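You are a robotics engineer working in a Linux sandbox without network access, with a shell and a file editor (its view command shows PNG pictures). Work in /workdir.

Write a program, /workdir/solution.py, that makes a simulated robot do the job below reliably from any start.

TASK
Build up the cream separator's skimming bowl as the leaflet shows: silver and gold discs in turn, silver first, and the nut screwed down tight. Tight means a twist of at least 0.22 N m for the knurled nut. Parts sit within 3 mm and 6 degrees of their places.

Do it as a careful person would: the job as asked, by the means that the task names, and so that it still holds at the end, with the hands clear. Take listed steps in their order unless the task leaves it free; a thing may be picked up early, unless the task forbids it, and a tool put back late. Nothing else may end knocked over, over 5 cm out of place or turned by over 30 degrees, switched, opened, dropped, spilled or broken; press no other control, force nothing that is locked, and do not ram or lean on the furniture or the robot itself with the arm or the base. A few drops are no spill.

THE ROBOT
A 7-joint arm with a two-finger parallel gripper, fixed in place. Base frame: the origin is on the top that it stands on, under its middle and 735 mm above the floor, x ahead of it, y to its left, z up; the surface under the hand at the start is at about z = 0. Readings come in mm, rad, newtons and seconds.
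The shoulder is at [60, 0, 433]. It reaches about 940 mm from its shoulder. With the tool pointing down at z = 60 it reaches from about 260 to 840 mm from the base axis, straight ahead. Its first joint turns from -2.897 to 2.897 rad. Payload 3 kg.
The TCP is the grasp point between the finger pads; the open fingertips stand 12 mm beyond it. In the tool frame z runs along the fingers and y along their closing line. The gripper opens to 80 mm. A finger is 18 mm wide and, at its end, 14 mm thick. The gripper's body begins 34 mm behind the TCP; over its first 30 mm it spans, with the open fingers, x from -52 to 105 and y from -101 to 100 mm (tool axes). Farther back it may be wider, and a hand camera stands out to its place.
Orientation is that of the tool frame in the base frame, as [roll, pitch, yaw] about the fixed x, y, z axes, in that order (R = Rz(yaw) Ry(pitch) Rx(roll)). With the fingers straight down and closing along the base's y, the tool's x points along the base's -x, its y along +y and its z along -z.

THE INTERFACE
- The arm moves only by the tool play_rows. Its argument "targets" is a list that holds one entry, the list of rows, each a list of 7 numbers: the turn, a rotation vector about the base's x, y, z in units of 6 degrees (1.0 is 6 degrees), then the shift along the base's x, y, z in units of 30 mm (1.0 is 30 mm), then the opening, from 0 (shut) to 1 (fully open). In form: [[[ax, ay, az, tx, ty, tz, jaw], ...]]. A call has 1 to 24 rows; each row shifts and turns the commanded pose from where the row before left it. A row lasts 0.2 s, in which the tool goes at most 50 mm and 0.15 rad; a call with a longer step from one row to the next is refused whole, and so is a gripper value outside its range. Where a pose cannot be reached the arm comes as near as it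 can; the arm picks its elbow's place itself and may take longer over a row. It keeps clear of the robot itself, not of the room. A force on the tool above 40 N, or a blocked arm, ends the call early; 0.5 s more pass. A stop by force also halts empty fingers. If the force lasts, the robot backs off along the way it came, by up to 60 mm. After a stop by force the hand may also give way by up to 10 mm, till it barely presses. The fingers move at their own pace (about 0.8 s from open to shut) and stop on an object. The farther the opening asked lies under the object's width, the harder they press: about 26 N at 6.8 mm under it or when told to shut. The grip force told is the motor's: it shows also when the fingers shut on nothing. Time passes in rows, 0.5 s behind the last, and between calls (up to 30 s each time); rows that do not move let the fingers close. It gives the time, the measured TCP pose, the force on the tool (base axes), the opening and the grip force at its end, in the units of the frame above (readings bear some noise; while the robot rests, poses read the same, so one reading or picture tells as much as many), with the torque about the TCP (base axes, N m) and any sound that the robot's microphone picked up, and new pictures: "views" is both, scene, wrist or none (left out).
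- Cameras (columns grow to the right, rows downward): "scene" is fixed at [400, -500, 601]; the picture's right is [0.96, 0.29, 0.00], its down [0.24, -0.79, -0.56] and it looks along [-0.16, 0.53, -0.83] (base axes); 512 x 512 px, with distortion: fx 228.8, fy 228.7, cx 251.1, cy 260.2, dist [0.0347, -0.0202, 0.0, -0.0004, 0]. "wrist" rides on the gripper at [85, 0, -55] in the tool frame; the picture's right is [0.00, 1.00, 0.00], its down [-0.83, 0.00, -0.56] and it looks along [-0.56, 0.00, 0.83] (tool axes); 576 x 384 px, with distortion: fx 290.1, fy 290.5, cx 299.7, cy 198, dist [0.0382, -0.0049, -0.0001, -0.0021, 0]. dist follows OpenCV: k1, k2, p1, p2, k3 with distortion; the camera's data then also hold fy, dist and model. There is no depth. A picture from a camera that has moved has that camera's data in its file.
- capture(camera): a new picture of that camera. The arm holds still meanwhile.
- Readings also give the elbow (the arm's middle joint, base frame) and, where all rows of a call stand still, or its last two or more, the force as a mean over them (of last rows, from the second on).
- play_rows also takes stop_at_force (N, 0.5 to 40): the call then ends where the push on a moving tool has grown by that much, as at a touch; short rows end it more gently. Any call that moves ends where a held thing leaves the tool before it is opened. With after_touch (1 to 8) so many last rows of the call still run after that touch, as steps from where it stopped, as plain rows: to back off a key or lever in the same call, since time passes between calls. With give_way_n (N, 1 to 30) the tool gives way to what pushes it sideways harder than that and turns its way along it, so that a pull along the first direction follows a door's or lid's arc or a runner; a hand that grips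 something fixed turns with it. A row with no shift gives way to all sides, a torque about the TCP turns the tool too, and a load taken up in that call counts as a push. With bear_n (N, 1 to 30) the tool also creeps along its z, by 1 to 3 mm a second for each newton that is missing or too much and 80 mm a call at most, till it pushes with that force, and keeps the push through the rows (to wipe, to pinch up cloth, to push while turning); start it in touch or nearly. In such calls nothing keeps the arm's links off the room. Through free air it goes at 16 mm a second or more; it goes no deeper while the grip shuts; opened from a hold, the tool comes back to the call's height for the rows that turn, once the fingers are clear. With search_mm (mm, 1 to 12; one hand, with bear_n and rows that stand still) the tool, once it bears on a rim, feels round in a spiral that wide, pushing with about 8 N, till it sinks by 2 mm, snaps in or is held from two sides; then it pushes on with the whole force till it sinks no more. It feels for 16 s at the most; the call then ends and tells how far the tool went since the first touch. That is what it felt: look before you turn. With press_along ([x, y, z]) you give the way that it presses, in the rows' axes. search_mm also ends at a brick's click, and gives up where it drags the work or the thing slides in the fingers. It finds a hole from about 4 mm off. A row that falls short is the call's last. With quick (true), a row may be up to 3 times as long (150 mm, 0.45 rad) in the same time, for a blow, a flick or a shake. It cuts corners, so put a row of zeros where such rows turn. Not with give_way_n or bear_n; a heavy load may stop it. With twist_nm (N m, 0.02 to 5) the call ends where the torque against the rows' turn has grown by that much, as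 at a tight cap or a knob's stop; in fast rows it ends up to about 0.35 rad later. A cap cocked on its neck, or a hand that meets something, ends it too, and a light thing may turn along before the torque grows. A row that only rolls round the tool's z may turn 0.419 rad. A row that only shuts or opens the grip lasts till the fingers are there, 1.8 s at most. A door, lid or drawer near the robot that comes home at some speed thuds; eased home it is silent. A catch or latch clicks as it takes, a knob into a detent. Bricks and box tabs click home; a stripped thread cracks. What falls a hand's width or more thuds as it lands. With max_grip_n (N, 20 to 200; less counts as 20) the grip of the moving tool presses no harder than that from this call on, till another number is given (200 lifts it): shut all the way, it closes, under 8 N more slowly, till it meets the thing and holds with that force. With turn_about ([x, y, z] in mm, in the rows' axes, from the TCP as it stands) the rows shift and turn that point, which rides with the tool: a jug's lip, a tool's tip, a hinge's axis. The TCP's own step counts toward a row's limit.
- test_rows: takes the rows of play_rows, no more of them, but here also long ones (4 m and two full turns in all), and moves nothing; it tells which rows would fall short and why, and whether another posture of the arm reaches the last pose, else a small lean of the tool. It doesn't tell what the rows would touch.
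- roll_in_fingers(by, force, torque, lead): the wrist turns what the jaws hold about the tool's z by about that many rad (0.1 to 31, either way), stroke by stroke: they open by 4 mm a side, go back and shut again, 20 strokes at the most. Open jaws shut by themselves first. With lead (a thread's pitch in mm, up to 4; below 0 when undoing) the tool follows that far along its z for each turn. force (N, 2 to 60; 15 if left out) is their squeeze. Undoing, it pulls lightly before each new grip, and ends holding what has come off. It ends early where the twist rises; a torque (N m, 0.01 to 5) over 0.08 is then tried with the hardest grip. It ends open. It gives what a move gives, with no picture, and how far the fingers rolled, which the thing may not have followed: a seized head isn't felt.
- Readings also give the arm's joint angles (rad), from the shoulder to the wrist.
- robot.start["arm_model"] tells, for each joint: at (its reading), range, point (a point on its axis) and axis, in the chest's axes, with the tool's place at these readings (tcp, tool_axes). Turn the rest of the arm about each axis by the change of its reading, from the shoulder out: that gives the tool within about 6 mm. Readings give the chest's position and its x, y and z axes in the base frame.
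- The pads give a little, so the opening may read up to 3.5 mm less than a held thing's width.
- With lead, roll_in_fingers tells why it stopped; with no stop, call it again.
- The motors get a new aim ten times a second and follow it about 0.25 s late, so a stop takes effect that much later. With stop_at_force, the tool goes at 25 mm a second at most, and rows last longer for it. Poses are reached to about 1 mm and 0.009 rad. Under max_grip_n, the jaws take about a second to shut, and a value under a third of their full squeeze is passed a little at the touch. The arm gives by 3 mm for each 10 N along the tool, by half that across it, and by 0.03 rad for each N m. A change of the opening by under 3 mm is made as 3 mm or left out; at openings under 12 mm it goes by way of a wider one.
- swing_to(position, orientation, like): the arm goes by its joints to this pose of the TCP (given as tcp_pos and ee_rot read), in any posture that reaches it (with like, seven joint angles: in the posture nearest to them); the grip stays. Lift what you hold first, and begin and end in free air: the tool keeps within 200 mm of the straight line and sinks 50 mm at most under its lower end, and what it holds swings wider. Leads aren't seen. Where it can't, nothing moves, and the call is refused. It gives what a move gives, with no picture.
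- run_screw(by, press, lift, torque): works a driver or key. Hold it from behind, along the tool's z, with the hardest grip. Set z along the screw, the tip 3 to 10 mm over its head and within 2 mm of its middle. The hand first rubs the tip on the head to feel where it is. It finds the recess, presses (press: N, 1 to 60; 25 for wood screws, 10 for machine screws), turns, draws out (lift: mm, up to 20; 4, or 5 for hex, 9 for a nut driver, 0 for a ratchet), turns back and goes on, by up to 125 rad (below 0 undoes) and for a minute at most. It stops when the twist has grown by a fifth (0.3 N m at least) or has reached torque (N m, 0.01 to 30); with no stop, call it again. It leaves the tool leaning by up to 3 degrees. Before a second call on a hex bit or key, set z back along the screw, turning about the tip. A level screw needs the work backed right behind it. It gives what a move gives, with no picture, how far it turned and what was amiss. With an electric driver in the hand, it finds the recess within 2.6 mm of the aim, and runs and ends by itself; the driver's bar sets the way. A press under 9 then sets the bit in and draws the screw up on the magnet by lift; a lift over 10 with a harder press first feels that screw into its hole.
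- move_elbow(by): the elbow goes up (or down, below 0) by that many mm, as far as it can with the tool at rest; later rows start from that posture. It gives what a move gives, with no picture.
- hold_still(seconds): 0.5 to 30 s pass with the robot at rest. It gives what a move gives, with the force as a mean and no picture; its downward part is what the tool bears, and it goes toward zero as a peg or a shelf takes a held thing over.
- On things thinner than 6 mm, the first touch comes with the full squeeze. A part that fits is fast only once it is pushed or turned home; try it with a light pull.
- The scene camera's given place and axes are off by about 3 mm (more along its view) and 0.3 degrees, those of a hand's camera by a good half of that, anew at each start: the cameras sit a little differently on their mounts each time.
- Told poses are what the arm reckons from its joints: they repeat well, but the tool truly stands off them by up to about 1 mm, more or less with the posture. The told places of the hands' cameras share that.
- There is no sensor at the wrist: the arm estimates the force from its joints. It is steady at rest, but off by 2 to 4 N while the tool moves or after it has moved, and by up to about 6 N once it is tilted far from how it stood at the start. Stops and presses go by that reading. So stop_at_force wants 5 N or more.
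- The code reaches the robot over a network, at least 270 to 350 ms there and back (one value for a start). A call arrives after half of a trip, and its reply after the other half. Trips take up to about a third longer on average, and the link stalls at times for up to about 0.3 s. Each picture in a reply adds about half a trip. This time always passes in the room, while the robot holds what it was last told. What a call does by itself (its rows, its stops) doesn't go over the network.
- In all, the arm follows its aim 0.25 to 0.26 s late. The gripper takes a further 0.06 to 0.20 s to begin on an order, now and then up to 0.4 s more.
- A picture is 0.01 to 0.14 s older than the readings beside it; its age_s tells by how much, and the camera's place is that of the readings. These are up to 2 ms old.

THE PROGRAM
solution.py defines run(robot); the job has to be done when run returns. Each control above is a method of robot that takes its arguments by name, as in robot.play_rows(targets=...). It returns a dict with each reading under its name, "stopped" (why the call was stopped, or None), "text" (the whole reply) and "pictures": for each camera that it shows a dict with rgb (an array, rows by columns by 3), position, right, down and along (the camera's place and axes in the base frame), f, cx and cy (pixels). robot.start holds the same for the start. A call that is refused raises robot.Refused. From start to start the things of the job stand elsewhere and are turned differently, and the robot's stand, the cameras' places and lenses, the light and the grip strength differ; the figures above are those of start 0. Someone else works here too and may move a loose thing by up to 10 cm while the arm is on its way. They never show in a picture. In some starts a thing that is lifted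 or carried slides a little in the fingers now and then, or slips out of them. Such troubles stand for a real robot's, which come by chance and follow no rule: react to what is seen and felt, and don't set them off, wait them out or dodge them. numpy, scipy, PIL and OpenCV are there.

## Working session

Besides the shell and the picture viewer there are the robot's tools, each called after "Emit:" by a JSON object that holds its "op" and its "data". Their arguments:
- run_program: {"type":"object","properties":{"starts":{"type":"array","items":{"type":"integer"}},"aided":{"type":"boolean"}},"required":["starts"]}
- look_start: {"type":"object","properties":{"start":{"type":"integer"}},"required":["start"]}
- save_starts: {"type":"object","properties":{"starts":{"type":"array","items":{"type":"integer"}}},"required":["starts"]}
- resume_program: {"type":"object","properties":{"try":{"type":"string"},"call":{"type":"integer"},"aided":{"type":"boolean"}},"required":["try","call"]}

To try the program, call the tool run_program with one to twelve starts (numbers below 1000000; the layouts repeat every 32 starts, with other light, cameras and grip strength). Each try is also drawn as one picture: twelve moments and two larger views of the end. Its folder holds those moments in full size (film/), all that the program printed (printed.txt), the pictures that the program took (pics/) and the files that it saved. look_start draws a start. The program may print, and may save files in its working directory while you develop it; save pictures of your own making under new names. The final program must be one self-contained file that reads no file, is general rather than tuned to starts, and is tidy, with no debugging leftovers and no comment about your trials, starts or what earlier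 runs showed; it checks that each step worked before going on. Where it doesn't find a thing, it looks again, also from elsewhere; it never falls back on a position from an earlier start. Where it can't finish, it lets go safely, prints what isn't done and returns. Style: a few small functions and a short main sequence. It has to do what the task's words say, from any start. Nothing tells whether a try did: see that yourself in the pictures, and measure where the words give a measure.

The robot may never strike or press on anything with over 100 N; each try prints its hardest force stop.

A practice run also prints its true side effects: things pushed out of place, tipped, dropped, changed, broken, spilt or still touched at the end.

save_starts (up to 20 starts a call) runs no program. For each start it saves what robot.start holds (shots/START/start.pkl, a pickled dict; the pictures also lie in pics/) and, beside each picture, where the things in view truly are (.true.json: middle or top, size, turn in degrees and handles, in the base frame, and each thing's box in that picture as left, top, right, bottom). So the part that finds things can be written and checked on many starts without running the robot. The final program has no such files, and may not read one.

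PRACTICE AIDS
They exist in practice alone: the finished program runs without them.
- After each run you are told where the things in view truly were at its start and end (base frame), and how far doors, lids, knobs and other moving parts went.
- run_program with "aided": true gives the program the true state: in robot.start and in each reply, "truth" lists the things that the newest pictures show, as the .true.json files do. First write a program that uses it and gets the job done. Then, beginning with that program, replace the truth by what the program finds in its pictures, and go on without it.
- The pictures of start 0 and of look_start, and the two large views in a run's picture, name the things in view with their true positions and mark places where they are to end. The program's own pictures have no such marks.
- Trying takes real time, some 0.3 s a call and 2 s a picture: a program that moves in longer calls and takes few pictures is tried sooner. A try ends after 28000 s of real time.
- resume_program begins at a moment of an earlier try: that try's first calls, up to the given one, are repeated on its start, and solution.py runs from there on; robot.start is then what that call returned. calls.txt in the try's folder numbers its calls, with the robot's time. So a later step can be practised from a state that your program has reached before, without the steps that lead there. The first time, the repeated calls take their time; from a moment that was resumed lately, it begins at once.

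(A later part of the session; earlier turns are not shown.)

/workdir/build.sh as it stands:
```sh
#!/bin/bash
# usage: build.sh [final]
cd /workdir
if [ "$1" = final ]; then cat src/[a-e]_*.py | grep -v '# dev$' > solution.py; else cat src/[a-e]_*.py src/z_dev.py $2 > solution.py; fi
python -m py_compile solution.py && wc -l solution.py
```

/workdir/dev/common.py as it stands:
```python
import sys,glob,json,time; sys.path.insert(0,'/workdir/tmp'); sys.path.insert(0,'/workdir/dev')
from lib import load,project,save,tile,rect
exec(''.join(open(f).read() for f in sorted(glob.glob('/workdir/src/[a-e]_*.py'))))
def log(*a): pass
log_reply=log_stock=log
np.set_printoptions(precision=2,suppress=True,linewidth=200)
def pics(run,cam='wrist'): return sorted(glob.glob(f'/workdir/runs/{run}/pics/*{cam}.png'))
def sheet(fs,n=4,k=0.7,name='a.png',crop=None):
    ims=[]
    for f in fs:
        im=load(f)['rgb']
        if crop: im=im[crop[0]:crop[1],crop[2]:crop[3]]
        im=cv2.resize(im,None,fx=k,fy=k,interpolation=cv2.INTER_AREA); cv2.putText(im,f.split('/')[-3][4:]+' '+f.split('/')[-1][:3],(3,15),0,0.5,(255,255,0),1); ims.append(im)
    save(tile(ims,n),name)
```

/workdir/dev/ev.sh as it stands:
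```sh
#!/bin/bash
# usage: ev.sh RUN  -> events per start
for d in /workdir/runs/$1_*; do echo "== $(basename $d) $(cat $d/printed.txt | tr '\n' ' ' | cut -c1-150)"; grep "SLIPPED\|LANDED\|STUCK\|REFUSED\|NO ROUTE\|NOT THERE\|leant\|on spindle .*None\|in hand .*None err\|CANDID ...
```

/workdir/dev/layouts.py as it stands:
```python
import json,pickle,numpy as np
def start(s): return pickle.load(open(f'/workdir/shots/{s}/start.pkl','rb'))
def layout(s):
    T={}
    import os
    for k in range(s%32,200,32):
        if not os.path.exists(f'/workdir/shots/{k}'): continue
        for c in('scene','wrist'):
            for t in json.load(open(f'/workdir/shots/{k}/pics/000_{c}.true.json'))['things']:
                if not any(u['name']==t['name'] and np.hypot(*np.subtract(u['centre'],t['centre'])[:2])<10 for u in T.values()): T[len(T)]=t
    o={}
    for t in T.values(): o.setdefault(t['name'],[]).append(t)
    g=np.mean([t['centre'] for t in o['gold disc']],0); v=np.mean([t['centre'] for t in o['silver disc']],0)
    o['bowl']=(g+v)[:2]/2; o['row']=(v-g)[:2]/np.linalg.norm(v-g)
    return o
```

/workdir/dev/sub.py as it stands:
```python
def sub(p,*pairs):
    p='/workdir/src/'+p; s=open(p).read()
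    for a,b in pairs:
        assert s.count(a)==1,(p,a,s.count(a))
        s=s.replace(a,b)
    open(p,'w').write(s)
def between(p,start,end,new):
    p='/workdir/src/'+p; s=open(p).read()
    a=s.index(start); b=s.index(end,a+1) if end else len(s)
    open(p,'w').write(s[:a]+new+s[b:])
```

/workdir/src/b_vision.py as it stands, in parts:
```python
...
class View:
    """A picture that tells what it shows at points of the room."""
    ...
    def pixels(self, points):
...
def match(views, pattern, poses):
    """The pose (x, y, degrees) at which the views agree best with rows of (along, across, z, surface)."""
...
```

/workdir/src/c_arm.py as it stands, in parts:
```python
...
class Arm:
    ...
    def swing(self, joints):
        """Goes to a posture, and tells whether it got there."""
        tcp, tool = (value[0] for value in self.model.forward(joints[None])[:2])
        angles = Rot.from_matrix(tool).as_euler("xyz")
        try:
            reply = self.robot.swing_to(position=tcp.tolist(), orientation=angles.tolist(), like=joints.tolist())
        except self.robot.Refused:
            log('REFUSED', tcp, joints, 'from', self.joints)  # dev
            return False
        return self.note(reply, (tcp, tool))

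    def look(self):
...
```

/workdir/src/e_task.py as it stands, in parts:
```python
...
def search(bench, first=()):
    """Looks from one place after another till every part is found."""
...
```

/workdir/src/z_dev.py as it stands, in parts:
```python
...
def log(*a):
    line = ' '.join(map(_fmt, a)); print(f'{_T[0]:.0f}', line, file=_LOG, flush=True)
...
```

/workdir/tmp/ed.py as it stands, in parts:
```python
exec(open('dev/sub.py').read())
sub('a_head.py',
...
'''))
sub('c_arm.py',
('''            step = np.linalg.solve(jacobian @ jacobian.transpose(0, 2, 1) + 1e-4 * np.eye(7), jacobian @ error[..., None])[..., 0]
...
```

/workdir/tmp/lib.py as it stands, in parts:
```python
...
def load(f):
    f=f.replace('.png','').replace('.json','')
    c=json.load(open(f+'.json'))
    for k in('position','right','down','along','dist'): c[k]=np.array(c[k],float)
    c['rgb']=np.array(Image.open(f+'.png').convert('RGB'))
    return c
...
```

```bash
cd /workdir; grep -h " again " runs/02[6-9]*/log.txt runs/03[0-4]*/log.txt | python -c "
import sys,re,collections,numpy as np
D=collections.defaultdict(list)
for l in sys.stdin:
    m=re.match(r'\d+ again (.*?) \[(.*?)\] \[(.*?)\] (\S+) (\S+) (\w+) \((.*?) \((.*?)\) (\d+)',l)
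    if not m: continue
    D[m[1],m[7],int(m[9])//20*20].append((float(m[4]),float(m[5]),m[6]=='True'))
for k,v in sorted(D.items()):
    a=np.array(v); print(k,len(v),'seen',np.percentile(a[:,0],[0,2,10,50,100]).round(2),'swell',np.percentile(a[:,1],[0,50,100]).round(2),'alike',a[:,2].mean().round(2))
"; awk '$1>=535 && $1<=605' runs/034_start55/log.txt | grep -v " plan " | cut -c1-190
```

```text
('distributor', 'milk distributor', 0) 66 seen [0.89 0.91 0.95 0.99 1.  ] swell [-0.04  0.04  0.23] alike 1.0
('gold disc', 'gold disc', 0) 151 seen [0.96 0.97 0.99 1.   1.  ] swell [0.05 0.14 0.29] alike 1.0
('hood', 'bowl bottom', 0) 8 seen [0.07 0.08 0.1  0.16 0.22] swell [-0.35  0.18  0.47] alike 0.0
('hood', 'bowl hood', 0) 74 seen [0.81 0.81 0.89 0.97 1.  ] swell [-0.15  0.15  0.34] alike 1.0
('nut', 'knurled nut', 0) 67 seen [0.47 0.62 0.8  0.86 0.99] swell [-0.1   0.1   0.68] alike 1.0
('nut', 'knurled nut', 180) 4 seen [0.56 0.56 0.56 0.57 0.6 ] swell [0.12 0.14 0.16] alike 1.0
('silver disc', 'silver disc', 0) 166 seen [0.9  0.92 0.94 1.   1.  ] swell [0.05 0.14 0.37] alike 1.0
('silver disc', 'silver disc', 20) 1 seen [0.08 0.08 0.08 0.08 0.08] swell [0.07 0.07 0.07] alike 1.0
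('silver disc', 'silver disc', 40) 1 seen [0.21 0.21 0.21 0.21 0.21] swell [-0.4 -0.4 -0.4] alike 1.0
('top disc', 'top disc', 0) 67 seen [0.33 0.35 0.81 0.94 1.  ] swell [-0.17  0.16  0.36] alike 1.0
535 . at [437.7, 558.1, 48.6] F[-1.0, -1.1, 0.2] w70.8   [1.07 0.98 -0.09 1.67 -1.15 0.38 1.76]
535 TAKEN at [437.7, 558.1, 48.6] F[-1.0, -1.1, 0.2] w70.8   [437.41 557.63 48.91]
538 . at [434.4, 568.2, 142.2] F[-1.7, 0.9, 0.4] w44.0 stopped in row 7: the held thing left the tool  [1.03 0.76 -0.02 1.78 -1.05 0.48 1.62]
538 SLIPPED hood at [434.4, 568.2, 142.2] F[-1.7, 0.9, 0.4] w44.0 stopped in row 7: the held thing left the tool 
539 . at [434.5, 568.2, 142.1] F[-1.4, 0.5, -0.1] w56.0   [1.03 0.76 -0.02 1.78 -1.05 0.48 1.62]
540 . at [434.3, 568.0, 169.6] F[-1.7, -1.7, -3.1] w56.0   [1.02 0.7 -0.0 1.82 -1.02 0.5 1.57]
543 . at [434.1, 568.3, 170.6] F[-0.1, -1.6, -1.7] w56.0   [0.99 0.74 -0.0 1.67 0.01 0.73 1.77]
544 . at [434.2, 568.2, 170.5] F[-0.2, -1.6, -1.8] w56.0   [0.99 0.74 -0.0 1.67 0.01 0.73 1.77]
548 . at [434.7, 568.0, 170.1] F[-1.3, -1.7, -0.7] w56.0   [0.97 0.75 0.02 1.66 -0.02 0.73 -0.05]
549 . at [434.5, 568.1, 170.1] F[-1.1, -1.7, -0.8] w56.0   [0.97 0.75 0.02 1.66 -0.02 0.73 -0.05]
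553 . at [434.4, 568.7, 170.0] F[0.1, -2.3, -1.5] w56.0   [0.95 0.75 0.04 1.66 -0.04 0.73 -1.87]
554 . at [434.6, 568.7, 170.0] F[-0.1, -2.5, -1.5] w56.0   [0.95 0.75 0.04 1.66 -0.04 0.73 -1.87]
554 new hood [475.67 597.77 76.0]
559 . at [475.5, 597.5, 169.0] F[-1.7, -1.0, -1.1] w56.0   [0.96 0.89 0.01 1.41 -0.01 0.85 0.31]
560 . at [475.4, 597.6, 169.2] F[-1.7, -1.0, -1.2] w56.0   [0.96 0.89 0.01 1.41 -0.01 0.85 0.31]
560 again hood [475.15 597.57 76.0] [475.72 598.07 76.0] 0.95 0.15 True (bowl hood (476.00 597.00 38.00) 0 (0.00 76.00))
565 . at [475.4, 597.7, 82.6] F[0.0, -0.9, -0.4] w56.0   [0.95 1.07 0.01 1.32 -0.01 0.75 0.31]
567 . at [475.4, 597.6, 74.9] F[-1.9, -1.1, -0.5] w56.0   [0.95 1.09 0.01 1.31 -0.01 0.75 0.31]
568 . at [475.4, 597.6, 74.9] F[-2.0, -1.2, -0.5] w56.0   [0.95 1.09 0.01 1.31 -0.01 0.75 0.31]
570 . at [475.5, 597.4, 74.8] F[-1.9, -0.8, -0.6] w38.8   [0.95 1.09 0.01 1.31 -0.01 0.75 0.31]
571 . at [475.5, 597.4, 74.8] F[-1.9, -0.9, -0.7] w38.8   [0.95 1.09 0.01 1.31 -0.01 0.75 0.31]
571 grasp 38.80 ([0.02 0.76 0.0] 0.84 0.01) (bowl hood (475.00 598.00 38.00) 0 (0.00 76.00))
574 . at [474.8, 597.7, 170.2] F[-1.8, -2.0, -3.9] w38.8   [0.95 0.88 0.02 1.41 -0.02 0.85 0.31]
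574 route 2 size 0.01 margin 14
575 . at [468.1, 599.0, 175.1] F[0.3, -0.9, -2.8] w38.8   [0.96 0.87 0.02 1.43 -0.02 0.85 0.32]
578 . at [283.2, 391.1, 219.4] F[-0.1, 0.0, -3.8] w38.8   [1.02 0.12 0.03 2.57 -0.0 0.44 0.28]
579 . at [279.4, 381.4, 218.1] F[-0.6, -1.3, -4.7] w38.8   [1.01 0.1 0.04 2.6 -0.0 0.43 0.26]
580 . at [279.7, 381.3, 218.0] F[-0.5, -1.4, -4.7] w38.8   [1.01 0.1 0.04 2.6 -0.0 0.43 0.26]
580 in hand [-0.01 -0.02 0.0] (0.76 0.11) err ([-0.87 1.68 0.22] 0)
581 . at [280.1, 379.8, 218.5] F[-0.9, -0.6, -5.4] w38.8   [1.01 0.1 0.04 2.61 -0.0 0.43 0.26]
586 . at [280.0, 379.7, 113.2] F[-2.0, -2.3, -1.5] w38.8   [1.02 0.43 0.02 2.55 -0.04 0.16 0.29]
588 . at [280.6, 379.2, 111.7] F[-1.3, -0.3, -2.4] w38.8 stopped in row 5: the force on the tool changed by as much as was asked  [1.03 0.44 0.01 2.55 -0.04 0.15 0.29]
589 . at [280.6, 379.4, 112.3] F[-0.3, -0.8, -2.4] w38.8   [1.02 0.43 0.02 2.55 -0.04 0.16 0.29]
589 in hand [-0.03 -0.01 0.0] (0.54 -0.15) err ([-0.73 1.76 0.0] 0)
589 STUCK hood at [280.6, 379.4, 112.3] F[-0.3, -0.8, -2.4] w38.8  
```

```bash
cd /workdir; for f in runs/0[123]*/log.txt; do grep -A12 "SLIPPED [^(]" $f | grep "SLIPPED\|LANDED" | sed -E 's/ F\[.*//; s/^[0-9]+ //' | tr '\n' ' ' | sed "s/SLIPPED/\n$(basename $(dirname $f))/g"; done | cut -c1-150 | grep . | head -60
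```

```text
017_start26 at [428.5, 104.1, 61.7] LANDED (((538.00 283.00 49.00) 0 (39.00 59.00)) ((424.00 107.00 36.00) 0 (26.00 46.00)) ((297.00 106.00 36.00) 0 (
026_start26 top disc at [548.0, 419.9, 165.7] LANDED (((545.00 431.00 16.00) 0 (0.00 33.00))) 
026_start26 nut at [495.5, 209.4, 193.6] LANDED (((428.00 203.00 9.00) 180 (0.00 17.00))) 
026_start5 hood at [622.4, -19.1, 131.8] LANDED (((628.00 -30.00 38.00) 0 (0.00 76.00))) 
026_start5 hood at [628.2, -30.7, 145.4] LANDED (((710.00 -54.00 34.00) 113 (-24.00 91.00))) 
031_start5 distributor at [455.8, 147.9, 110.3] 
031_start5 silver disc at [391.8, 178.3, 63.0] 
032_start3 nut at [463.7, 262.7, 113.2] 
032_start3 nut at [469.5, 255.2, 113.1] 
032_start3 nut at [464.2, 261.8, 73.2] 
032_start5 hood at [560.4, -34.6, 202.8] 
033_start12 hood at [176.4, 608.4, 161.5] LANDED (((153.00 643.00 38.00) 0 (0.00 76.00))) 
033_start5 nut at [127.2, -188.7, 112.0] LANDED (((197.00 -150.00 16.00) 147 (-3.00 35.00))) 
033_start7 distributor at [268.4, 749.6, 110.2] LANDED (((268.00 751.00 32.00) 0 (0.00 64.00))) 
033_start7 nut at [439.4, 375.3, 86.1] LANDED (((484.00 414.00 9.00) 180 (0.00 17.00))) 
033_start7 nut at [516.2, 477.3, 224.3] 
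034_start48 hood at [136.2, 421.4, 124.4] LANDED (((137.00 421.00 38.00) 0 (0.00 76.00))) 
034_start48 nut at [231.6, 284.5, 82.6] LANDED (((173.00 295.00 9.00) 180 (0.00 17.00))) 
034_start48 nut at [105.5, 471.8, 90.9] 
034_start53 top disc at [177.0, 466.3, 115.9] LANDED (((178.00 473.00 16.00) 0 (0.00 33.00))) 
034_start55 hood at [313.5, 415.0, 229.5] LANDED (((425.00 551.00 34.00) 115 (-23.00 90.00))) 
034_start55 hood at [434.4, 568.2, 142.2] 
034_start55 nut at [81.3, 342.7, 71.7] LANDED (((82.00 347.00 9.00) 0 (0.00 17.00))) 
034_start60 distributor at [199.4, 552.4, 156.5] LANDED (((201.00 550.00 32.00) 0 (0.00 64.00))) 
034_start60 nut at [498.9, 100.8, 102.5] LANDED (((491.00 101.00 9.00) 0 (0.00 17.00))) 
```

```bash
cd /workdir; python - <<'EOF'
exec(open('dev/sub.py').read())
sub('c_arm.py',
('''        """Goes to a posture, and tells whether it got there."""''','''        """Goes to a posture, by halves if the whole way is refused, and tells whether it got there."""'''),
(''''from', self.joints)  # dev
            return False
''',''''from', self.joints)  # dev
            is_far = np.abs(joints - self.joints).max() > 1.5
            return is_far and self.swing((self.joints + joints) / 2) and self.swing(joints)
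'''))
EOF
./build.sh; sed -n '/def swing/,/return self.note/p' solution.py
```

```text
1099 solution.py
    def swing(self, joints):
        """Goes to a posture, by halves if the whole way is refused, and tells whether it got there."""
        tcp, tool = (value[0] for value in self.model.forward(joints[None])[:2])
        angles = Rot.from_matrix(tool).as_euler("xyz")
        try:
            reply = self.robot.swing_to(position=tcp.tolist(), orientation=angles.tolist(), like=joints.tolist())
        except self.robot.Refused:
            log('REFUSED', tcp, joints, 'from', self.joints)  # dev
            is_far = np.abs(joints - self.joints).max() > 1.5
            return is_far and self.swing((self.joints + joints) / 2) and self.swing(joints)
        return self.note(reply, (tcp, tool))
```

Emit:
{"op": "run_program", "data": {"starts": [66,68,72,94,64,73,79,89,95,71,90,67], "aided": true}}

```text
start 66: the program ran to its end; ended at 719 s after 270 calls; force stops 0; side effects: none; picture: runs/036_start66/film.png
truly, at the start (base frame, mm): milk distributor middle [110.0, 438.0, 32.0], turned -1.0 degrees; silver disc middle [285.0, 725.0, 36.0], turned -90.0 degrees; silver disc middle [375.0, 725.0, 36.0], turned -90.0 degrees; silver disc middle [285.0, 635.0, 36.0], turned -90.0 degrees; silver disc middle [375.0, 635.0, 36.0], turned -90.0 degrees; gold disc middle [285.0, 225.0, 36.0], turned -90.0 degrees; gold disc middle [375.0, 225.0, 36.0], turned -90.0 degrees; gold disc middle [285.0, 135.0, 36.0], turned -90.0 degrees; gold disc middle [375.0, 135.0, 36.0], turned -90.0 degrees; top disc middle [251.0, 538.0, 16.0], turned -69.0 degrees; bowl hood middle [394.0, 534.0, 38.0], turned 172.0 degrees; knurled nut middle [192.0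, 370.0, 9.0], turned 126.0 degrees; bowl bottom middle [330.0, 430.0, 66.0], turned -90.0 degrees
truly, at the end (base frame, mm): bowl hood middle [330.0, 429.0, 70.0], turned 171.0 degrees; knurled nut middle [330.0, 430.0, 117.0], turned 99.0 degrees; bowl bottom middle [330.0, 430.0, 66.0], turned -91.0 degrees; skimming bowl leaflet middle [625.0, 418.0, 133.0], turned -97.0 degrees
The bowl is built up and its nut is tight.
end t 718.7

start 68: the program ran to its end; ended at 750 s after 284 calls; force stops 0; side effects: none; picture: runs/036_start68/film.png
truly, at the start (base frame, mm): milk distributor middle [399.0, 358.0, 32.0], turned 106.0 degrees; silver disc middle [235.0, 625.0, 36.0], turned -90.0 degrees; silver disc middle [325.0, 625.0, 36.0], turned -90.0 degrees; silver disc middle [235.0, 535.0, 36.0], turned -90.0 degrees; silver disc middle [325.0, 535.0, 36.0], turned -90.0 degrees; gold disc middle [235.0, 125.0, 36.0], turned -90.0 degrees; gold disc middle [325.0, 125.0, 36.0], turned -90.0 degrees; gold disc middle [235.0, 35.0, 36.0], turned -90.0 degrees; gold disc middle [325.0, 35.0, 36.0], turned -90.0 degrees; top disc middle [90.0, 314.0, 16.0], turned 83.0 degrees; bowl hood middle [436.0, 665.0, 38.0], turned 137.0 degrees; knurled nut middle [327.0, 220.0, 9.0], turned 106.0 degrees; skimming bowl leaflet middle [584.0, 331.0, 133.0], turned -96.0 degrees; bowl bottom middle [280.0, 330.0, 66.0], turned -90.0 degrees
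truly, at the end (base frame, mm): bowl hood middle [280.0, 329.0, 70.0], turned 131.0 degrees; knurled nut middle [280.0, 330.0, 117.0], turned 111.0 degrees; bowl bottom middle [280.0, 330.0, 66.0], turned -90.0 degrees; skimming bowl leaflet middle [584.0, 331.0, 133.0], turned -96.0 degrees
The bowl is built up and its nut is tight.
end t 749.5

start 72: the program ran to its end; ended at 707 s after 271 calls; force stops 0; side effects: none; picture: runs/036_start72/film.png
truly, at the start (base frame, mm): milk distributor middle [142.0, 499.0, 32.0], turned 52.0 degrees; silver disc middle [285.0, 675.0, 36.0], turned -90.0 degrees; silver disc middle [375.0, 675.0, 36.0], turned -90.0 degrees; silver disc middle [285.0, 585.0, 36.0], turned -90.0 degrees; silver disc middle [375.0, 585.0, 36.0], turned -90.0 degrees; gold disc middle [285.0, 175.0, 36.0], turned -90.0 degrees; gold disc middle [375.0, 175.0, 36.0], turned -90.0 degrees; gold disc middle [285.0, 85.0, 36.0], turned -90.0 degrees; gold disc middle [375.0, 85.0, 36.0], turned -90.0 degrees; top disc middle [90.0, 336.0, 16.0], turned -174.0 degrees; bowl hood middle [218.0, 313.0, 38.0], turned -2.0 degrees; knurled nut middle [208.0, 398.0, 9.0], turned 51.0 degrees
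truly, at the end (base frame, mm): bowl hood middle [330.0, 380.0, 70.0], turned -11.0 degrees; knurled nut middle [330.0, 380.0, 117.0], turned 28.0 degrees; bowl bottom middle [330.0, 380.0, 66.0], turned -91.0 degrees; skimming bowl leaflet middle [552.0, 273.0, 133.0], turned -88.0 degrees
The bowl is built up and its nut is tight.
end t 707.1

start 94: the program ran to its end; ended at 712 s after 269 calls; force stops 0; side effects: none; picture: runs/036_start94/film.png
truly, at the start (base frame, mm): milk distributor middle [486.0, 257.0, 32.0], turned -169.0 degrees; silver disc middle [714.0, 382.0, 36.0], turned -135.0 degrees; silver disc middle [778.0, 318.0, 36.0], turned -135.0 degrees; silver disc middle [650.0, 318.0, 36.0], turned -135.0 degrees; silver disc middle [714.0, 255.0, 36.0], turned -135.0 degrees; gold disc middle [361.0, 28.0, 36.0], turned -135.0 degrees; gold disc middle [424.0, -35.0, 36.0], turned -135.0 degrees; gold disc middle [297.0, -35.0, 36.0], turned -135.0 degrees; gold disc middle [361.0, -99.0, 36.0], turned -135.0 degrees; top disc middle [506.0, -103.0, 16.0], turned 158.0 degrees; bowl hood middle [683.0, 137.0, 38.0], turned 91.0 degrees; knurled nut middle [293.0, -177.0, 9.0], turned 104.0 degrees; skimming bowl leaflet middle [702.0, -154.0, 133.0], turned -136.0 degrees
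truly, at the end (base frame, mm): bowl hood middle [537.0, 142.0, 70.0], turned 91.0 degrees; knurled nut middle [537.0, 142.0, 117.0], turned -170.0 degrees; bowl bottom middle [537.0, 142.0, 66.0], turned -136.0 degrees; skimming bowl leaflet middle [702.0, -154.0, 133.0], turned -136.0 degrees
The bowl is built up and its nut is tight.
end t 711.7

start 64: the program ran to its end; ended at 726 s after 279 calls; force stops 0; side effects: none; picture: runs/036_start64/film.png
truly, at the start (base frame, mm): milk distributor middle [319.0, -349.0, 32.0], turned -85.0 degrees; silver disc middle [675.0, -185.0, 36.0], turned 180.0 degrees; silver disc middle [675.0, -275.0, 36.0], turned 180.0 degrees; silver disc middle [585.0, -185.0, 36.0], turned 180.0 degrees; silver disc middle [585.0, -275.0, 36.0], turned 180.0 degrees; gold disc middle [175.0, -185.0, 36.0], turned 180.0 degrees; gold disc middle [175.0, -275.0, 36.0], turned 180.0 degrees; gold disc middle [85.0, -185.0, 36.0], turned 180.0 degrees; gold disc middle [85.0, -275.0, 36.0], turned 180.0 degrees; top disc middle [278.0, -84.0, 16.0], turned -169.0 degrees; bowl hood middle [387.0, -88.0, 38.0], turned -73.0 degrees; knurled nut middle [458.0, -330.0, 9.0], turned 55.0 degrees; skimming bowl leaflet middle [378.0, -521.0, 133.0], turned 177.0 degrees; bowl bottom middle [380.0, -230.0, 66.0], turned 180.0 degrees
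truly, at the end (base frame, mm): bowl hood middle [380.0, -230.0, 70.0], turned -97.0 degrees; knurled nut middle [380.0, -230.0, 117.0], turned 54.0 degrees; bowl bottom middle [380.0, -230.0, 66.0], turned 179.0 degrees; skimming bowl leaflet middle [378.0, -521.0, 133.0], turned 177.0 degrees
The bowl is built up and its nut is tight.
end t 726.1

start 73: the program ran to its end; ended at 746 s after 280 calls; force stops 0; side effects: none; picture: runs/036_start73/film.png
truly, at the start (base frame, mm): milk distributor middle [354.0, 61.0, 32.0], turned 166.0 degrees; silver disc middle [679.0, 276.0, 36.0], turned -135.0 degrees; silver disc middle [742.0, 212.0, 36.0], turned -135.0 degrees; silver disc middle [615.0, 212.0, 36.0], turned -135.0 degrees; silver disc middle [679.0, 149.0, 36.0], turned -135.0 degrees; gold disc middle [325.0, -78.0, 36.0], turned -135.0 degrees; gold disc middle [389.0, -141.0, 36.0], turned -135.0 degrees; gold disc middle [262.0, -141.0, 36.0], turned -135.0 degrees; gold disc middle [325.0, -205.0, 36.0], turned -135.0 degrees; top disc middle [422.0, 174.0, 16.0], turned -30.0 degrees; bowl hood middle [422.0, -49.0, 38.0], turned -55.0 degrees; knurled nut middle [604.0, 114.0, 9.0], turned -47.0 degrees; bowl bottom middle [502.0, 35.0, 66.0], turned -135.0 degrees; skimming bowl leaflet middle [707.0, -61.0, 133.0], turned -142.0 degrees
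truly, at the end (base frame, mm): bowl hood middle [502.0, 35.0, 70.0], turned -43.0 degrees; knurled nut middle [502.0, 35.0, 117.0], turned -64.0 degrees; bowl bottom middle [502.0, 35.0, 66.0], turned -136.0 degrees; skimming bowl leaflet middle [707.0, -61.0, 133.0], turned -142.0 degrees
The bowl is built up and its nut is tight.
end t 745.7

start 79: the program ran to its end; ended at 721 s after 274 calls; force stops 0; side effects: none; picture: runs/036_start79/film.png
truly, at the start (base frame, mm): milk distributor middle [462.0, 9.0, 32.0], turned -46.0 degrees; silver disc middle [276.0, 42.0, 36.0], turned 45.0 degrees; silver disc middle [212.0, 106.0, 36.0], turned 45.0 degrees; silver disc middle [339.0, 106.0, 36.0], turned 45.0 degrees; silver disc middle [276.0, 170.0, 36.0], turned 45.0 degrees; gold disc middle [629.0, 396.0, 36.0], turned 45.0 degrees; gold disc middle [566.0, 459.0, 36.0], turned 45.0 degrees; gold disc middle [693.0, 459.0, 36.0], turned 45.0 degrees; gold disc middle [629.0, 523.0, 36.0], turned 45.0 degrees; top disc middle [555.0, 138.0, 16.0], turned -95.0 degrees; bowl hood middle [184.0, 230.0, 38.0], turned -60.0 degrees; knurled nut middle [597.0, 297.0, 9.0], turned -98.0 degrees; bowl bottom middle [453.0, 283.0, 66.0], turned 45.0 degrees
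truly, at the end (base frame, mm): bowl hood middle [452.0, 283.0, 70.0], turned -84.0 degrees; knurled nut middle [453.0, 283.0, 117.0], turned -101.0 degrees; bowl bottom middle [453.0, 283.0, 66.0], turned 44.0 degrees; skimming bowl leaflet middle [354.0, 564.0, 133.0], turned 34.0 degrees
The bowl is built up and its nut is tight.
end t 721.3

start 89: the program ran to its end; ended at 714 s after 272 calls; force stops 0; side effects: none; picture: runs/036_start89/film.png
truly, at the start (base frame, mm): milk distributor middle [187.0, 680.0, 32.0], turned -145.0 degrees; silver disc middle [285.0, 775.0, 36.0], turned -90.0 degrees; silver disc middle [375.0, 775.0, 36.0], turned -90.0 degrees; silver disc middle [285.0, 685.0, 36.0], turned -90.0 degrees; silver disc middle [375.0, 685.0, 36.0], turned -90.0 degrees; gold disc middle [285.0, 275.0, 36.0], turned -90.0 degrees; gold disc middle [375.0, 275.0, 36.0], turned -90.0 degrees; gold disc middle [285.0, 185.0, 36.0], turned -90.0 degrees; gold disc middle [375.0, 185.0, 36.0], turned -90.0 degrees; top disc middle [174.0, 463.0, 16.0], turned -161.0 degrees; bowl hood middle [479.0, 515.0, 38.0], turned 32.0 degrees; knurled nut middle [491.0, 393.0, 9.0], turned -134.0 degrees; bowl bottom middle [330.0, 480.0, 66.0], turned -90.0 degrees
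truly, at the end (base frame, mm): bowl hood middle [330.0, 480.0, 70.0], turned 39.0 degrees; knurled nut middle [330.0, 480.0, 117.0], turned -132.0 degrees; bowl bottom middle [330.0, 480.0, 66.0], turned -91.0 degrees; skimming bowl leaflet middle [657.0, 514.0, 133.0], turned -92.0 degrees
The bowl is built up and its nut is tight.
end t 714.0

start 95: the program ran to its end; ended at 705 s after 272 calls; force stops 0; side effects: none; picture: runs/036_start95/film.png
truly, at the start (base frame, mm): milk distributor middle [415.0, 132.0, 32.0], turned 44.0 degrees; silver disc middle [785.0, 382.0, 36.0], turned -135.0 degrees; silver disc middle [848.0, 318.0, 36.0], turned -135.0 degrees; silver disc middle [721.0, 318.0, 36.0], turned -135.0 degrees; silver disc middle [785.0, 255.0, 36.0], turned -135.0 degrees; gold disc middle [431.0, 28.0, 36.0], turned -135.0 degrees; gold disc middle [495.0, -35.0, 36.0], turned -135.0 degrees; gold disc middle [368.0, -35.0, 36.0], turned -135.0 degrees; gold disc middle [431.0, -99.0, 36.0], turned -135.0 degrees; top disc middle [421.0, 231.0, 16.0], turned -43.0 degrees; bowl hood middle [709.0, 72.0, 38.0], turned 0.0 degrees; knurled nut middle [341.0, 102.0, 9.0], turned -152.0 degrees; bowl bottom middle [608.0, 142.0, 66.0], turned -135.0 degrees
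truly, at the end (base frame, mm): bowl hood middle [608.0, 142.0, 70.0], turned 6.0 degrees; knurled nut middle [608.0, 141.0, 117.0], turned 176.0 degrees; bowl bottom middle [608.0, 141.0, 66.0], turned -136.0 degrees; skimming bowl leaflet middle [847.0, -46.0, 133.0], turned -138.0 degrees
The bowl is built up and its nut is tight.
end t 705.0

start 71: the program ran to its end; ended at 737 s after 280 calls; force stops 0; side effects: none; picture: runs/036_start71/film.png
truly, at the start (base frame, mm): milk distributor middle [266.0, 751.0, 32.0], turned 170.0 degrees; silver disc middle [285.0, 625.0, 36.0], turned -90.0 degrees; silver disc middle [375.0, 625.0, 36.0], turned -90.0 degrees; silver disc middle [285.0, 535.0, 36.0], turned -90.0 degrees; silver disc middle [375.0, 535.0, 36.0], turned -90.0 degrees; gold disc middle [285.0, 125.0, 36.0], turned -90.0 degrees; gold disc middle [375.0, 125.0, 36.0], turned -90.0 degrees; gold disc middle [285.0, 35.0, 36.0], turned -90.0 degrees; gold disc middle [375.0, 35.0, 36.0], turned -90.0 degrees; top disc middle [450.0, 277.0, 16.0], turned 146.0 degrees; bowl hood middle [470.0, 509.0, 38.0], turned 72.0 degrees; knurled nut middle [439.0, 376.0, 9.0], turned -54.0 degrees; bowl bottom middle [330.0, 330.0, 66.0], turned -90.0 degrees
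truly, at the end (base frame, mm): bowl hood middle [330.0, 330.0, 70.0], turned 70.0 degrees; knurled nut middle [330.0, 330.0, 117.0], turned -55.0 degrees; bowl bottom middle [330.0, 330.0, 66.0], turned -91.0 degrees; skimming bowl leaflet middle [653.0, 358.0, 133.0], turned -88.0 degrees
The bowl is built up and its nut is tight.
end t 736.9

start 90: the program ran to its end; ended at 792 s after 299 calls; force stops 0; side effects: none; picture: runs/036_start90/film.png
truly, at the start (base frame, mm): milk distributor middle [334.0, 396.0, 32.0], turned -151.0 degrees; silver disc middle [714.0, 523.0, 36.0], turned -135.0 degrees; silver disc middle [778.0, 460.0, 36.0], turned -135.0 degrees; silver disc middle [650.0, 460.0, 36.0], turned -135.0 degrees; silver disc middle [714.0, 396.0, 36.0], turned -135.0 degrees; gold disc middle [361.0, 170.0, 36.0], turned -135.0 degrees; gold disc middle [424.0, 106.0, 36.0], turned -135.0 degrees; gold disc middle [297.0, 106.0, 36.0], turned -135.0 degrees; gold disc middle [361.0, 42.0, 36.0], turned -135.0 degrees; top disc middle [504.0, 526.0, 16.0], turned -113.0 degrees; bowl hood middle [667.0, 242.0, 38.0], turned -174.0 degrees; knurled nut middle [535.0, -77.0, 9.0], turned 46.0 degrees; bowl bottom middle [537.0, 283.0, 66.0], turned -135.0 degrees
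truly, at the end (base frame, mm): bowl hood middle [538.0, 283.0, 70.0], turned -158.0 degrees; knurled nut middle [537.0, 283.0, 117.0], turned 71.0 degrees; bowl bottom middle [537.0, 283.0, 66.0], turned -136.0 degrees; skimming bowl leaflet middle [793.0, 98.0, 133.0], turned -139.0 degrees
The bowl is built up and its nut is tight.
end t 792.1

start 67: the program ran to its end; ended at 734 s after 275 calls; force stops 0; side effects: none; picture: runs/036_start67/film.png
truly, at the start (base frame, mm): milk distributor middle [294.0, 653.0, 32.0], turned 2.0 degrees; silver disc middle [285.0, 525.0, 36.0], turned -90.0 degrees; silver disc middle [375.0, 525.0, 36.0], turned -90.0 degrees; silver disc middle [285.0, 435.0, 36.0], turned -90.0 degrees; silver disc middle [375.0, 435.0, 36.0], turned -90.0 degrees; gold disc middle [285.0, 25.0, 36.0], turned -90.0 degrees; gold disc middle [375.0, 25.0, 36.0], turned -90.0 degrees; gold disc middle [285.0, -65.0, 36.0], turned -90.0 degrees; gold disc middle [375.0, -65.0, 36.0], turned -90.0 degrees; top disc middle [107.0, 322.0, 16.0], turned -44.0 degrees; bowl hood middle [511.0, 458.0, 38.0], turned -169.0 degrees; knurled nut middle [488.0, 41.0, 9.0], turned -68.0 degrees
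truly, at the end (base frame, mm): bowl hood middle [330.0, 230.0, 70.0], turned -174.0 degrees; knurled nut middle [330.0, 230.0, 117.0], turned -39.0 degrees; bowl bottom middle [330.0, 230.0, 66.0], turned -91.0 degrees; skimming bowl leaflet middle [641.0, 162.0, 133.0], turned -91.0 degrees
The bowl is built up and its nut is tight.
end t 734.1
```

```bash
cd /workdir; cp -r src bak/src_036; dev/ev.sh 036 150 | grep -v "CANDIDATE\|in hand" | sed 's/The bowl is built up and its nut is tight.//' | head -50
```

```text
== 036_start64  end t 726.1 
== 036_start66  end t 718.7 
== 036_start67  end t 734.1 
== 036_start68  end t 749.5 
454 SLIPPED top disc at [92.2, 314.3, 111.6] F[-2.1, -0.2, -0.3] w0.0 stopped in row 6: the held thing left the tool 
458 LANDED (((92.00 327.00 16.00) 0 (0.00 33.00)))
== 036_start71  end t 736.9 
486 SLIPPED hood at [468.5, 508.4, 134.7] F[0.3, -0.8, 0.2] w0.0 stopped in row 5: the held thing left the tool 
490 LANDED (((469.00 513.00 38.00) 0 (0.00 76.00)))
== 036_start72  end t 707.1 
== 036_start73  end t 745.7 
== 036_start79  end t 721.3 
== 036_start89  end t 714.0 
== 036_start90  end t 792.1 
85 SLIPPED distributor at [334.0, 394.9, 106.6] F[-2.7, -0.9, -0.3] w0.0 stopped in row 4: the held thing left the tool 
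90 LANDED (((335.00 397.00 32.00) 0 (0.00 64.00)))
106 SLIPPED distributor at [335.5, 397.3, 156.0] F[-1.7, -1.0, 1.8] w0.0 stopped in row 7: the held thing left the tool 
110 LANDED (((331.00 398.00 32.00) 0 (0.00 64.00)))
546 STUCK hood at [537.2, 284.9, 113.6] F[-1.9, -2.6, -0.8] w38.9  
== 036_start94  end t 711.7 
== 036_start95  end t 705.0 
```

```bash
cd /workdir; python - <<'EOF'
import re,glob,collections,numpy as np
D=collections.defaultdict(list); orders=collections.Counter()
for f in sorted(glob.glob('runs/03[46]_*/log.txt')):
    L=open(f).read(); bowl=np.array(re.search(r'calibrated \d+ \[(\S+) (\S+)',L).groups(),float)
    seq=[]
    for m in re.finditer(r'on spindle (.*?) \(\[.*?\] \S+ \S+\) \((.*?) \((\S+) (\S+) (\S+)\) (\d+) \((\S+) (\S+)\)',L):
        seq.append((m[2],np.hypot(float(m[3])-bowl[0],float(m[4])-bowl[1]),float(m[7]),int(m[6])))
    orders[' '.join(s[0].split()[0] if 'disc' in s[0] else s[0].split()[1] for s in seq)]+=1
    if len(seq)==13:
        for i,s in enumerate(seq): D[i,s[0]].append(s[1:])
for o,n in orders.items(): print(n,o)
for k,v in sorted(D.items()):
    a=np.array(v); print(k,len(a),'off axis max %.1f'%a[:,0].max(),'foot z',a[:,1].min(),a[:,1].max(),'tilt max',a[:,2].max())
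EOF
```

```text
22 distributor silver gold silver gold silver gold silver gold top hood nut nut
2 distributor distributor silver gold silver gold silver gold silver gold top hood nut nut
(0, 'milk distributor') 22 off axis max 3.0 foot z 32.0 32.0 tilt max 0.0
(1, 'silver disc') 22 off axis max 2.4 foot z 35.0 35.0 tilt max 0.0
(2, 'gold disc') 22 off axis max 2.2 foot z 39.0 39.0 tilt max 0.0
(3, 'silver disc') 22 off axis max 2.0 foot z 43.0 43.0 tilt max 0.0
(4, 'gold disc') 22 off axis max 2.2 foot z 47.0 47.0 tilt max 0.0
(5, 'silver disc') 22 off axis max 2.6 foot z 51.0 51.0 tilt max 0.0
(6, 'gold disc') 22 off axis max 2.8 foot z 54.0 54.0 tilt max 0.0
(7, 'silver disc') 22 off axis max 2.6 foot z 58.0 58.0 tilt max 0.0
(8, 'gold disc') 22 off axis max 2.6 foot z 62.0 62.0 tilt max 0.0
(9, 'top disc') 22 off axis max 1.7 foot z 66.0 66.0 tilt max 0.0
(10, 'bowl hood') 22 off axis max 2.6 foot z 32.0 32.0 tilt max 0.0
(11, 'knurled nut') 22 off axis max 2.6 foot z 119.0 119.0 tilt max 0.0
(12, 'knurled nut') 22 off axis max 2.6 foot z 108.0 108.0 tilt max 0.0
```

View /workdir/runs/036_start64/film.png

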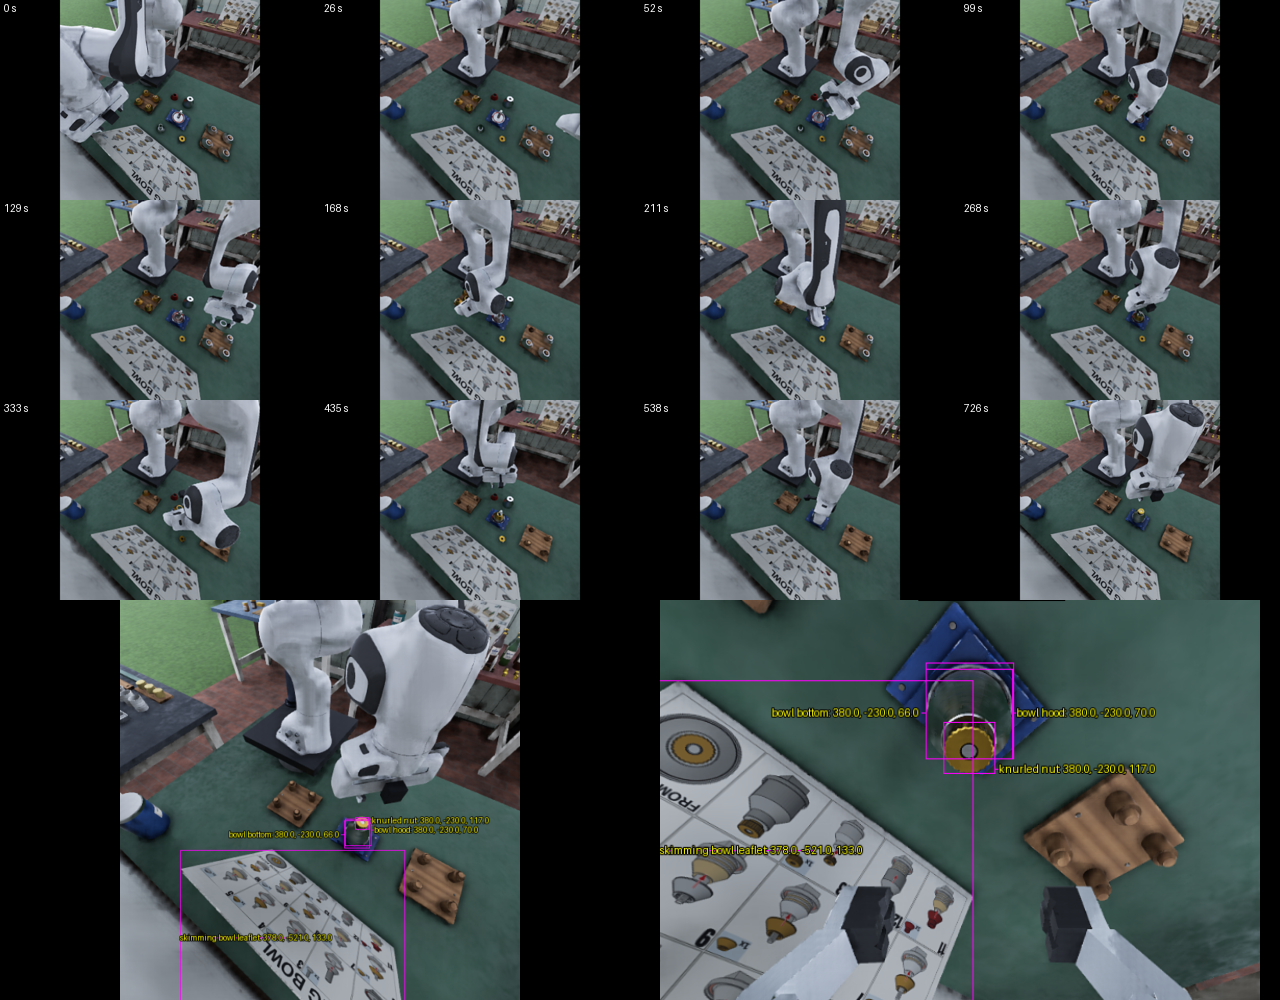

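```bash
cd /workdir; python - <<'EOF'
import re,glob,collections,json,numpy as np
def bowl_of(n):
    for f in glob.glob(f'shots/{n%32}/pics/*.true.json'):
        d=json.load(open(f)); d=d if isinstance(d,list) else d.get('things',d)
        for t in d:
            if t['name']=='bowl bottom': return np.array(t['centre'][:2])
D=collections.defaultdict(list); cal=[]; skipped=0
for f in sorted(glob.glob('runs/03[346]_*/log.txt')):
    n=int(re.search(r'start(\d+)',f)[1]); L=open(f).read(); bowl=bowl_of(n)
    if bowl is None:
        t=re.findall(r'on spindle nut .*?knurled nut \((\S+) (\S+) 117',L)
        if not t: skipped+=1; continue
        bowl=np.array(t[-1],float)
    cal.append(np.linalg.norm(np.array(re.search(r'calibrated \d+ \[(\S+) (\S+)',L).groups(),float)-bowl))
    for m in re.finditer(r'on spindle (.*?) \(\[.*?\] \S+ \S+\) \((.*?) \((\S+) (\S+) (\S+)\) (\d+) \((\S+) (\S+)\)',L):
        D[m[2]].append(np.hypot(float(m[3])-bowl[0],float(m[4])-bowl[1]))
print('runs',len(cal),'skipped',skipped,'calibration off',np.percentile(cal,[50,100]).round(1))
for k,v in D.items(): print(k,len(v),sorted(collections.Counter(np.round(v,1).tolist()).items()))
EOF
grep -h "on spindle distrib" runs/03[46]_*/log.txt | cut -c1-80 | awk '{print $8}' | sort | tr '\n' ' '; echo; grep -h "on spindle top" runs/03[346]_*/log.txt | awk '{print $9}' | sort | tr '\n' ' '
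```

```text
runs 36 skipped 0 calibration off [0.9 2.6]
milk distributor 39 [(0.0, 15), (1.0, 23), (1.4, 1)]
silver disc 144 [(0.0, 85), (1.0, 49), (1.4, 9), (2.0, 1)]
gold disc 144 [(0.0, 70), (1.0, 61), (1.4, 13)]
top disc 36 [(0.0, 15), (1.0, 17), (1.4, 4)]
bowl hood 36 [(0.0, 17), (1.0, 16), (1.4, 3)]
knurled nut 70 [(0.0, 68), (1.0, 2)]
0.24 0.24 0.33 0.33 0.34 0.36 0.36 0.39 0.43 0.44 0.45 0.46 0.47 0.47 0.48 0.48 0.49 0.49 0.49 0.49 0.50 0.53 0.55 0.56 0.57 0.57 
0.31 0.32 0.33 0.33 0.33 0.33 0.33 0.34 0.35 0.36 0.36 0.36 0.36 0.38 0.38 0.39 0.39 0.39 0.39 0.39 0.39 0.40 0.40 0.41 0.42 0.42 0.42 0.43 0.43 0.44 0.44 0.44 0.44 0.45 0.45 0.51 
```

```bash
cd /workdir; grep -rn "170, 172" bak keep dev --include=*.py | cut -c1-220 | head; cd dev; python - <<'EOF'
exec(open('/workdir/dev/common.py').read())
from layouts import start
import cv2
out=[]
for n in (0,5,16):
    s=start(n); v=View(s['pictures']['scene']); im=np.ascontiguousarray(s['pictures']['scene']['rgb'][...,::-1])
    for z in (0,100,300,500,800):
        u=v.pixels(np.array([-170,172,z],float)); cv2.circle(im,(int(u[0]),int(u[1])),3,(0,0,255),1)
    out.append(im); print(n,s['chest position'])
cv2.imwrite('/workdir/tmp/a.png',np.hstack(out))
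EOF
```

```text
bak/src_021/d_bench.py:60:        self.posts, self.dead_ends = [(*arm.model.base[:2], 80, 520), (-170, 172, 30, 1200)], []
bak/src_017/d_bench.py:46:        self.posts = [(*arm.model.base[:2], 80, 520), (-170, 172, 30, 1200)]
bak/src_026/d_bench.py:60:        self.posts, self.dead_ends = [(*arm.model.base[:2], 80, 520), (-170, 172, 30, 1200)], []
bak/src_034/d_bench.py:71:        self.posts = [(*arm.model.base[:2], 80, 520), (-170, 172, 30, 1200)]
bak/src_033/d_bench.py:70:        self.posts = [(*arm.model.base[:2], 80, 520), (-170, 172, 30, 1200)]
bak/src_036/d_bench.py:71:        self.posts = [(*arm.model.base[:2], 80, 520), (-170, 172, 30, 1200)]
keep/028_start8/solution.py:473:        self.posts, self.dead_ends = [(*arm.model.base[:2], 80, 520), (-170, 172, 30, 1200)], []
0 [0.0, -0.1, 433.0]
5 [-0.2, -0.0, 433.0]
16 [-0.0, 0.1, 433.2]
```

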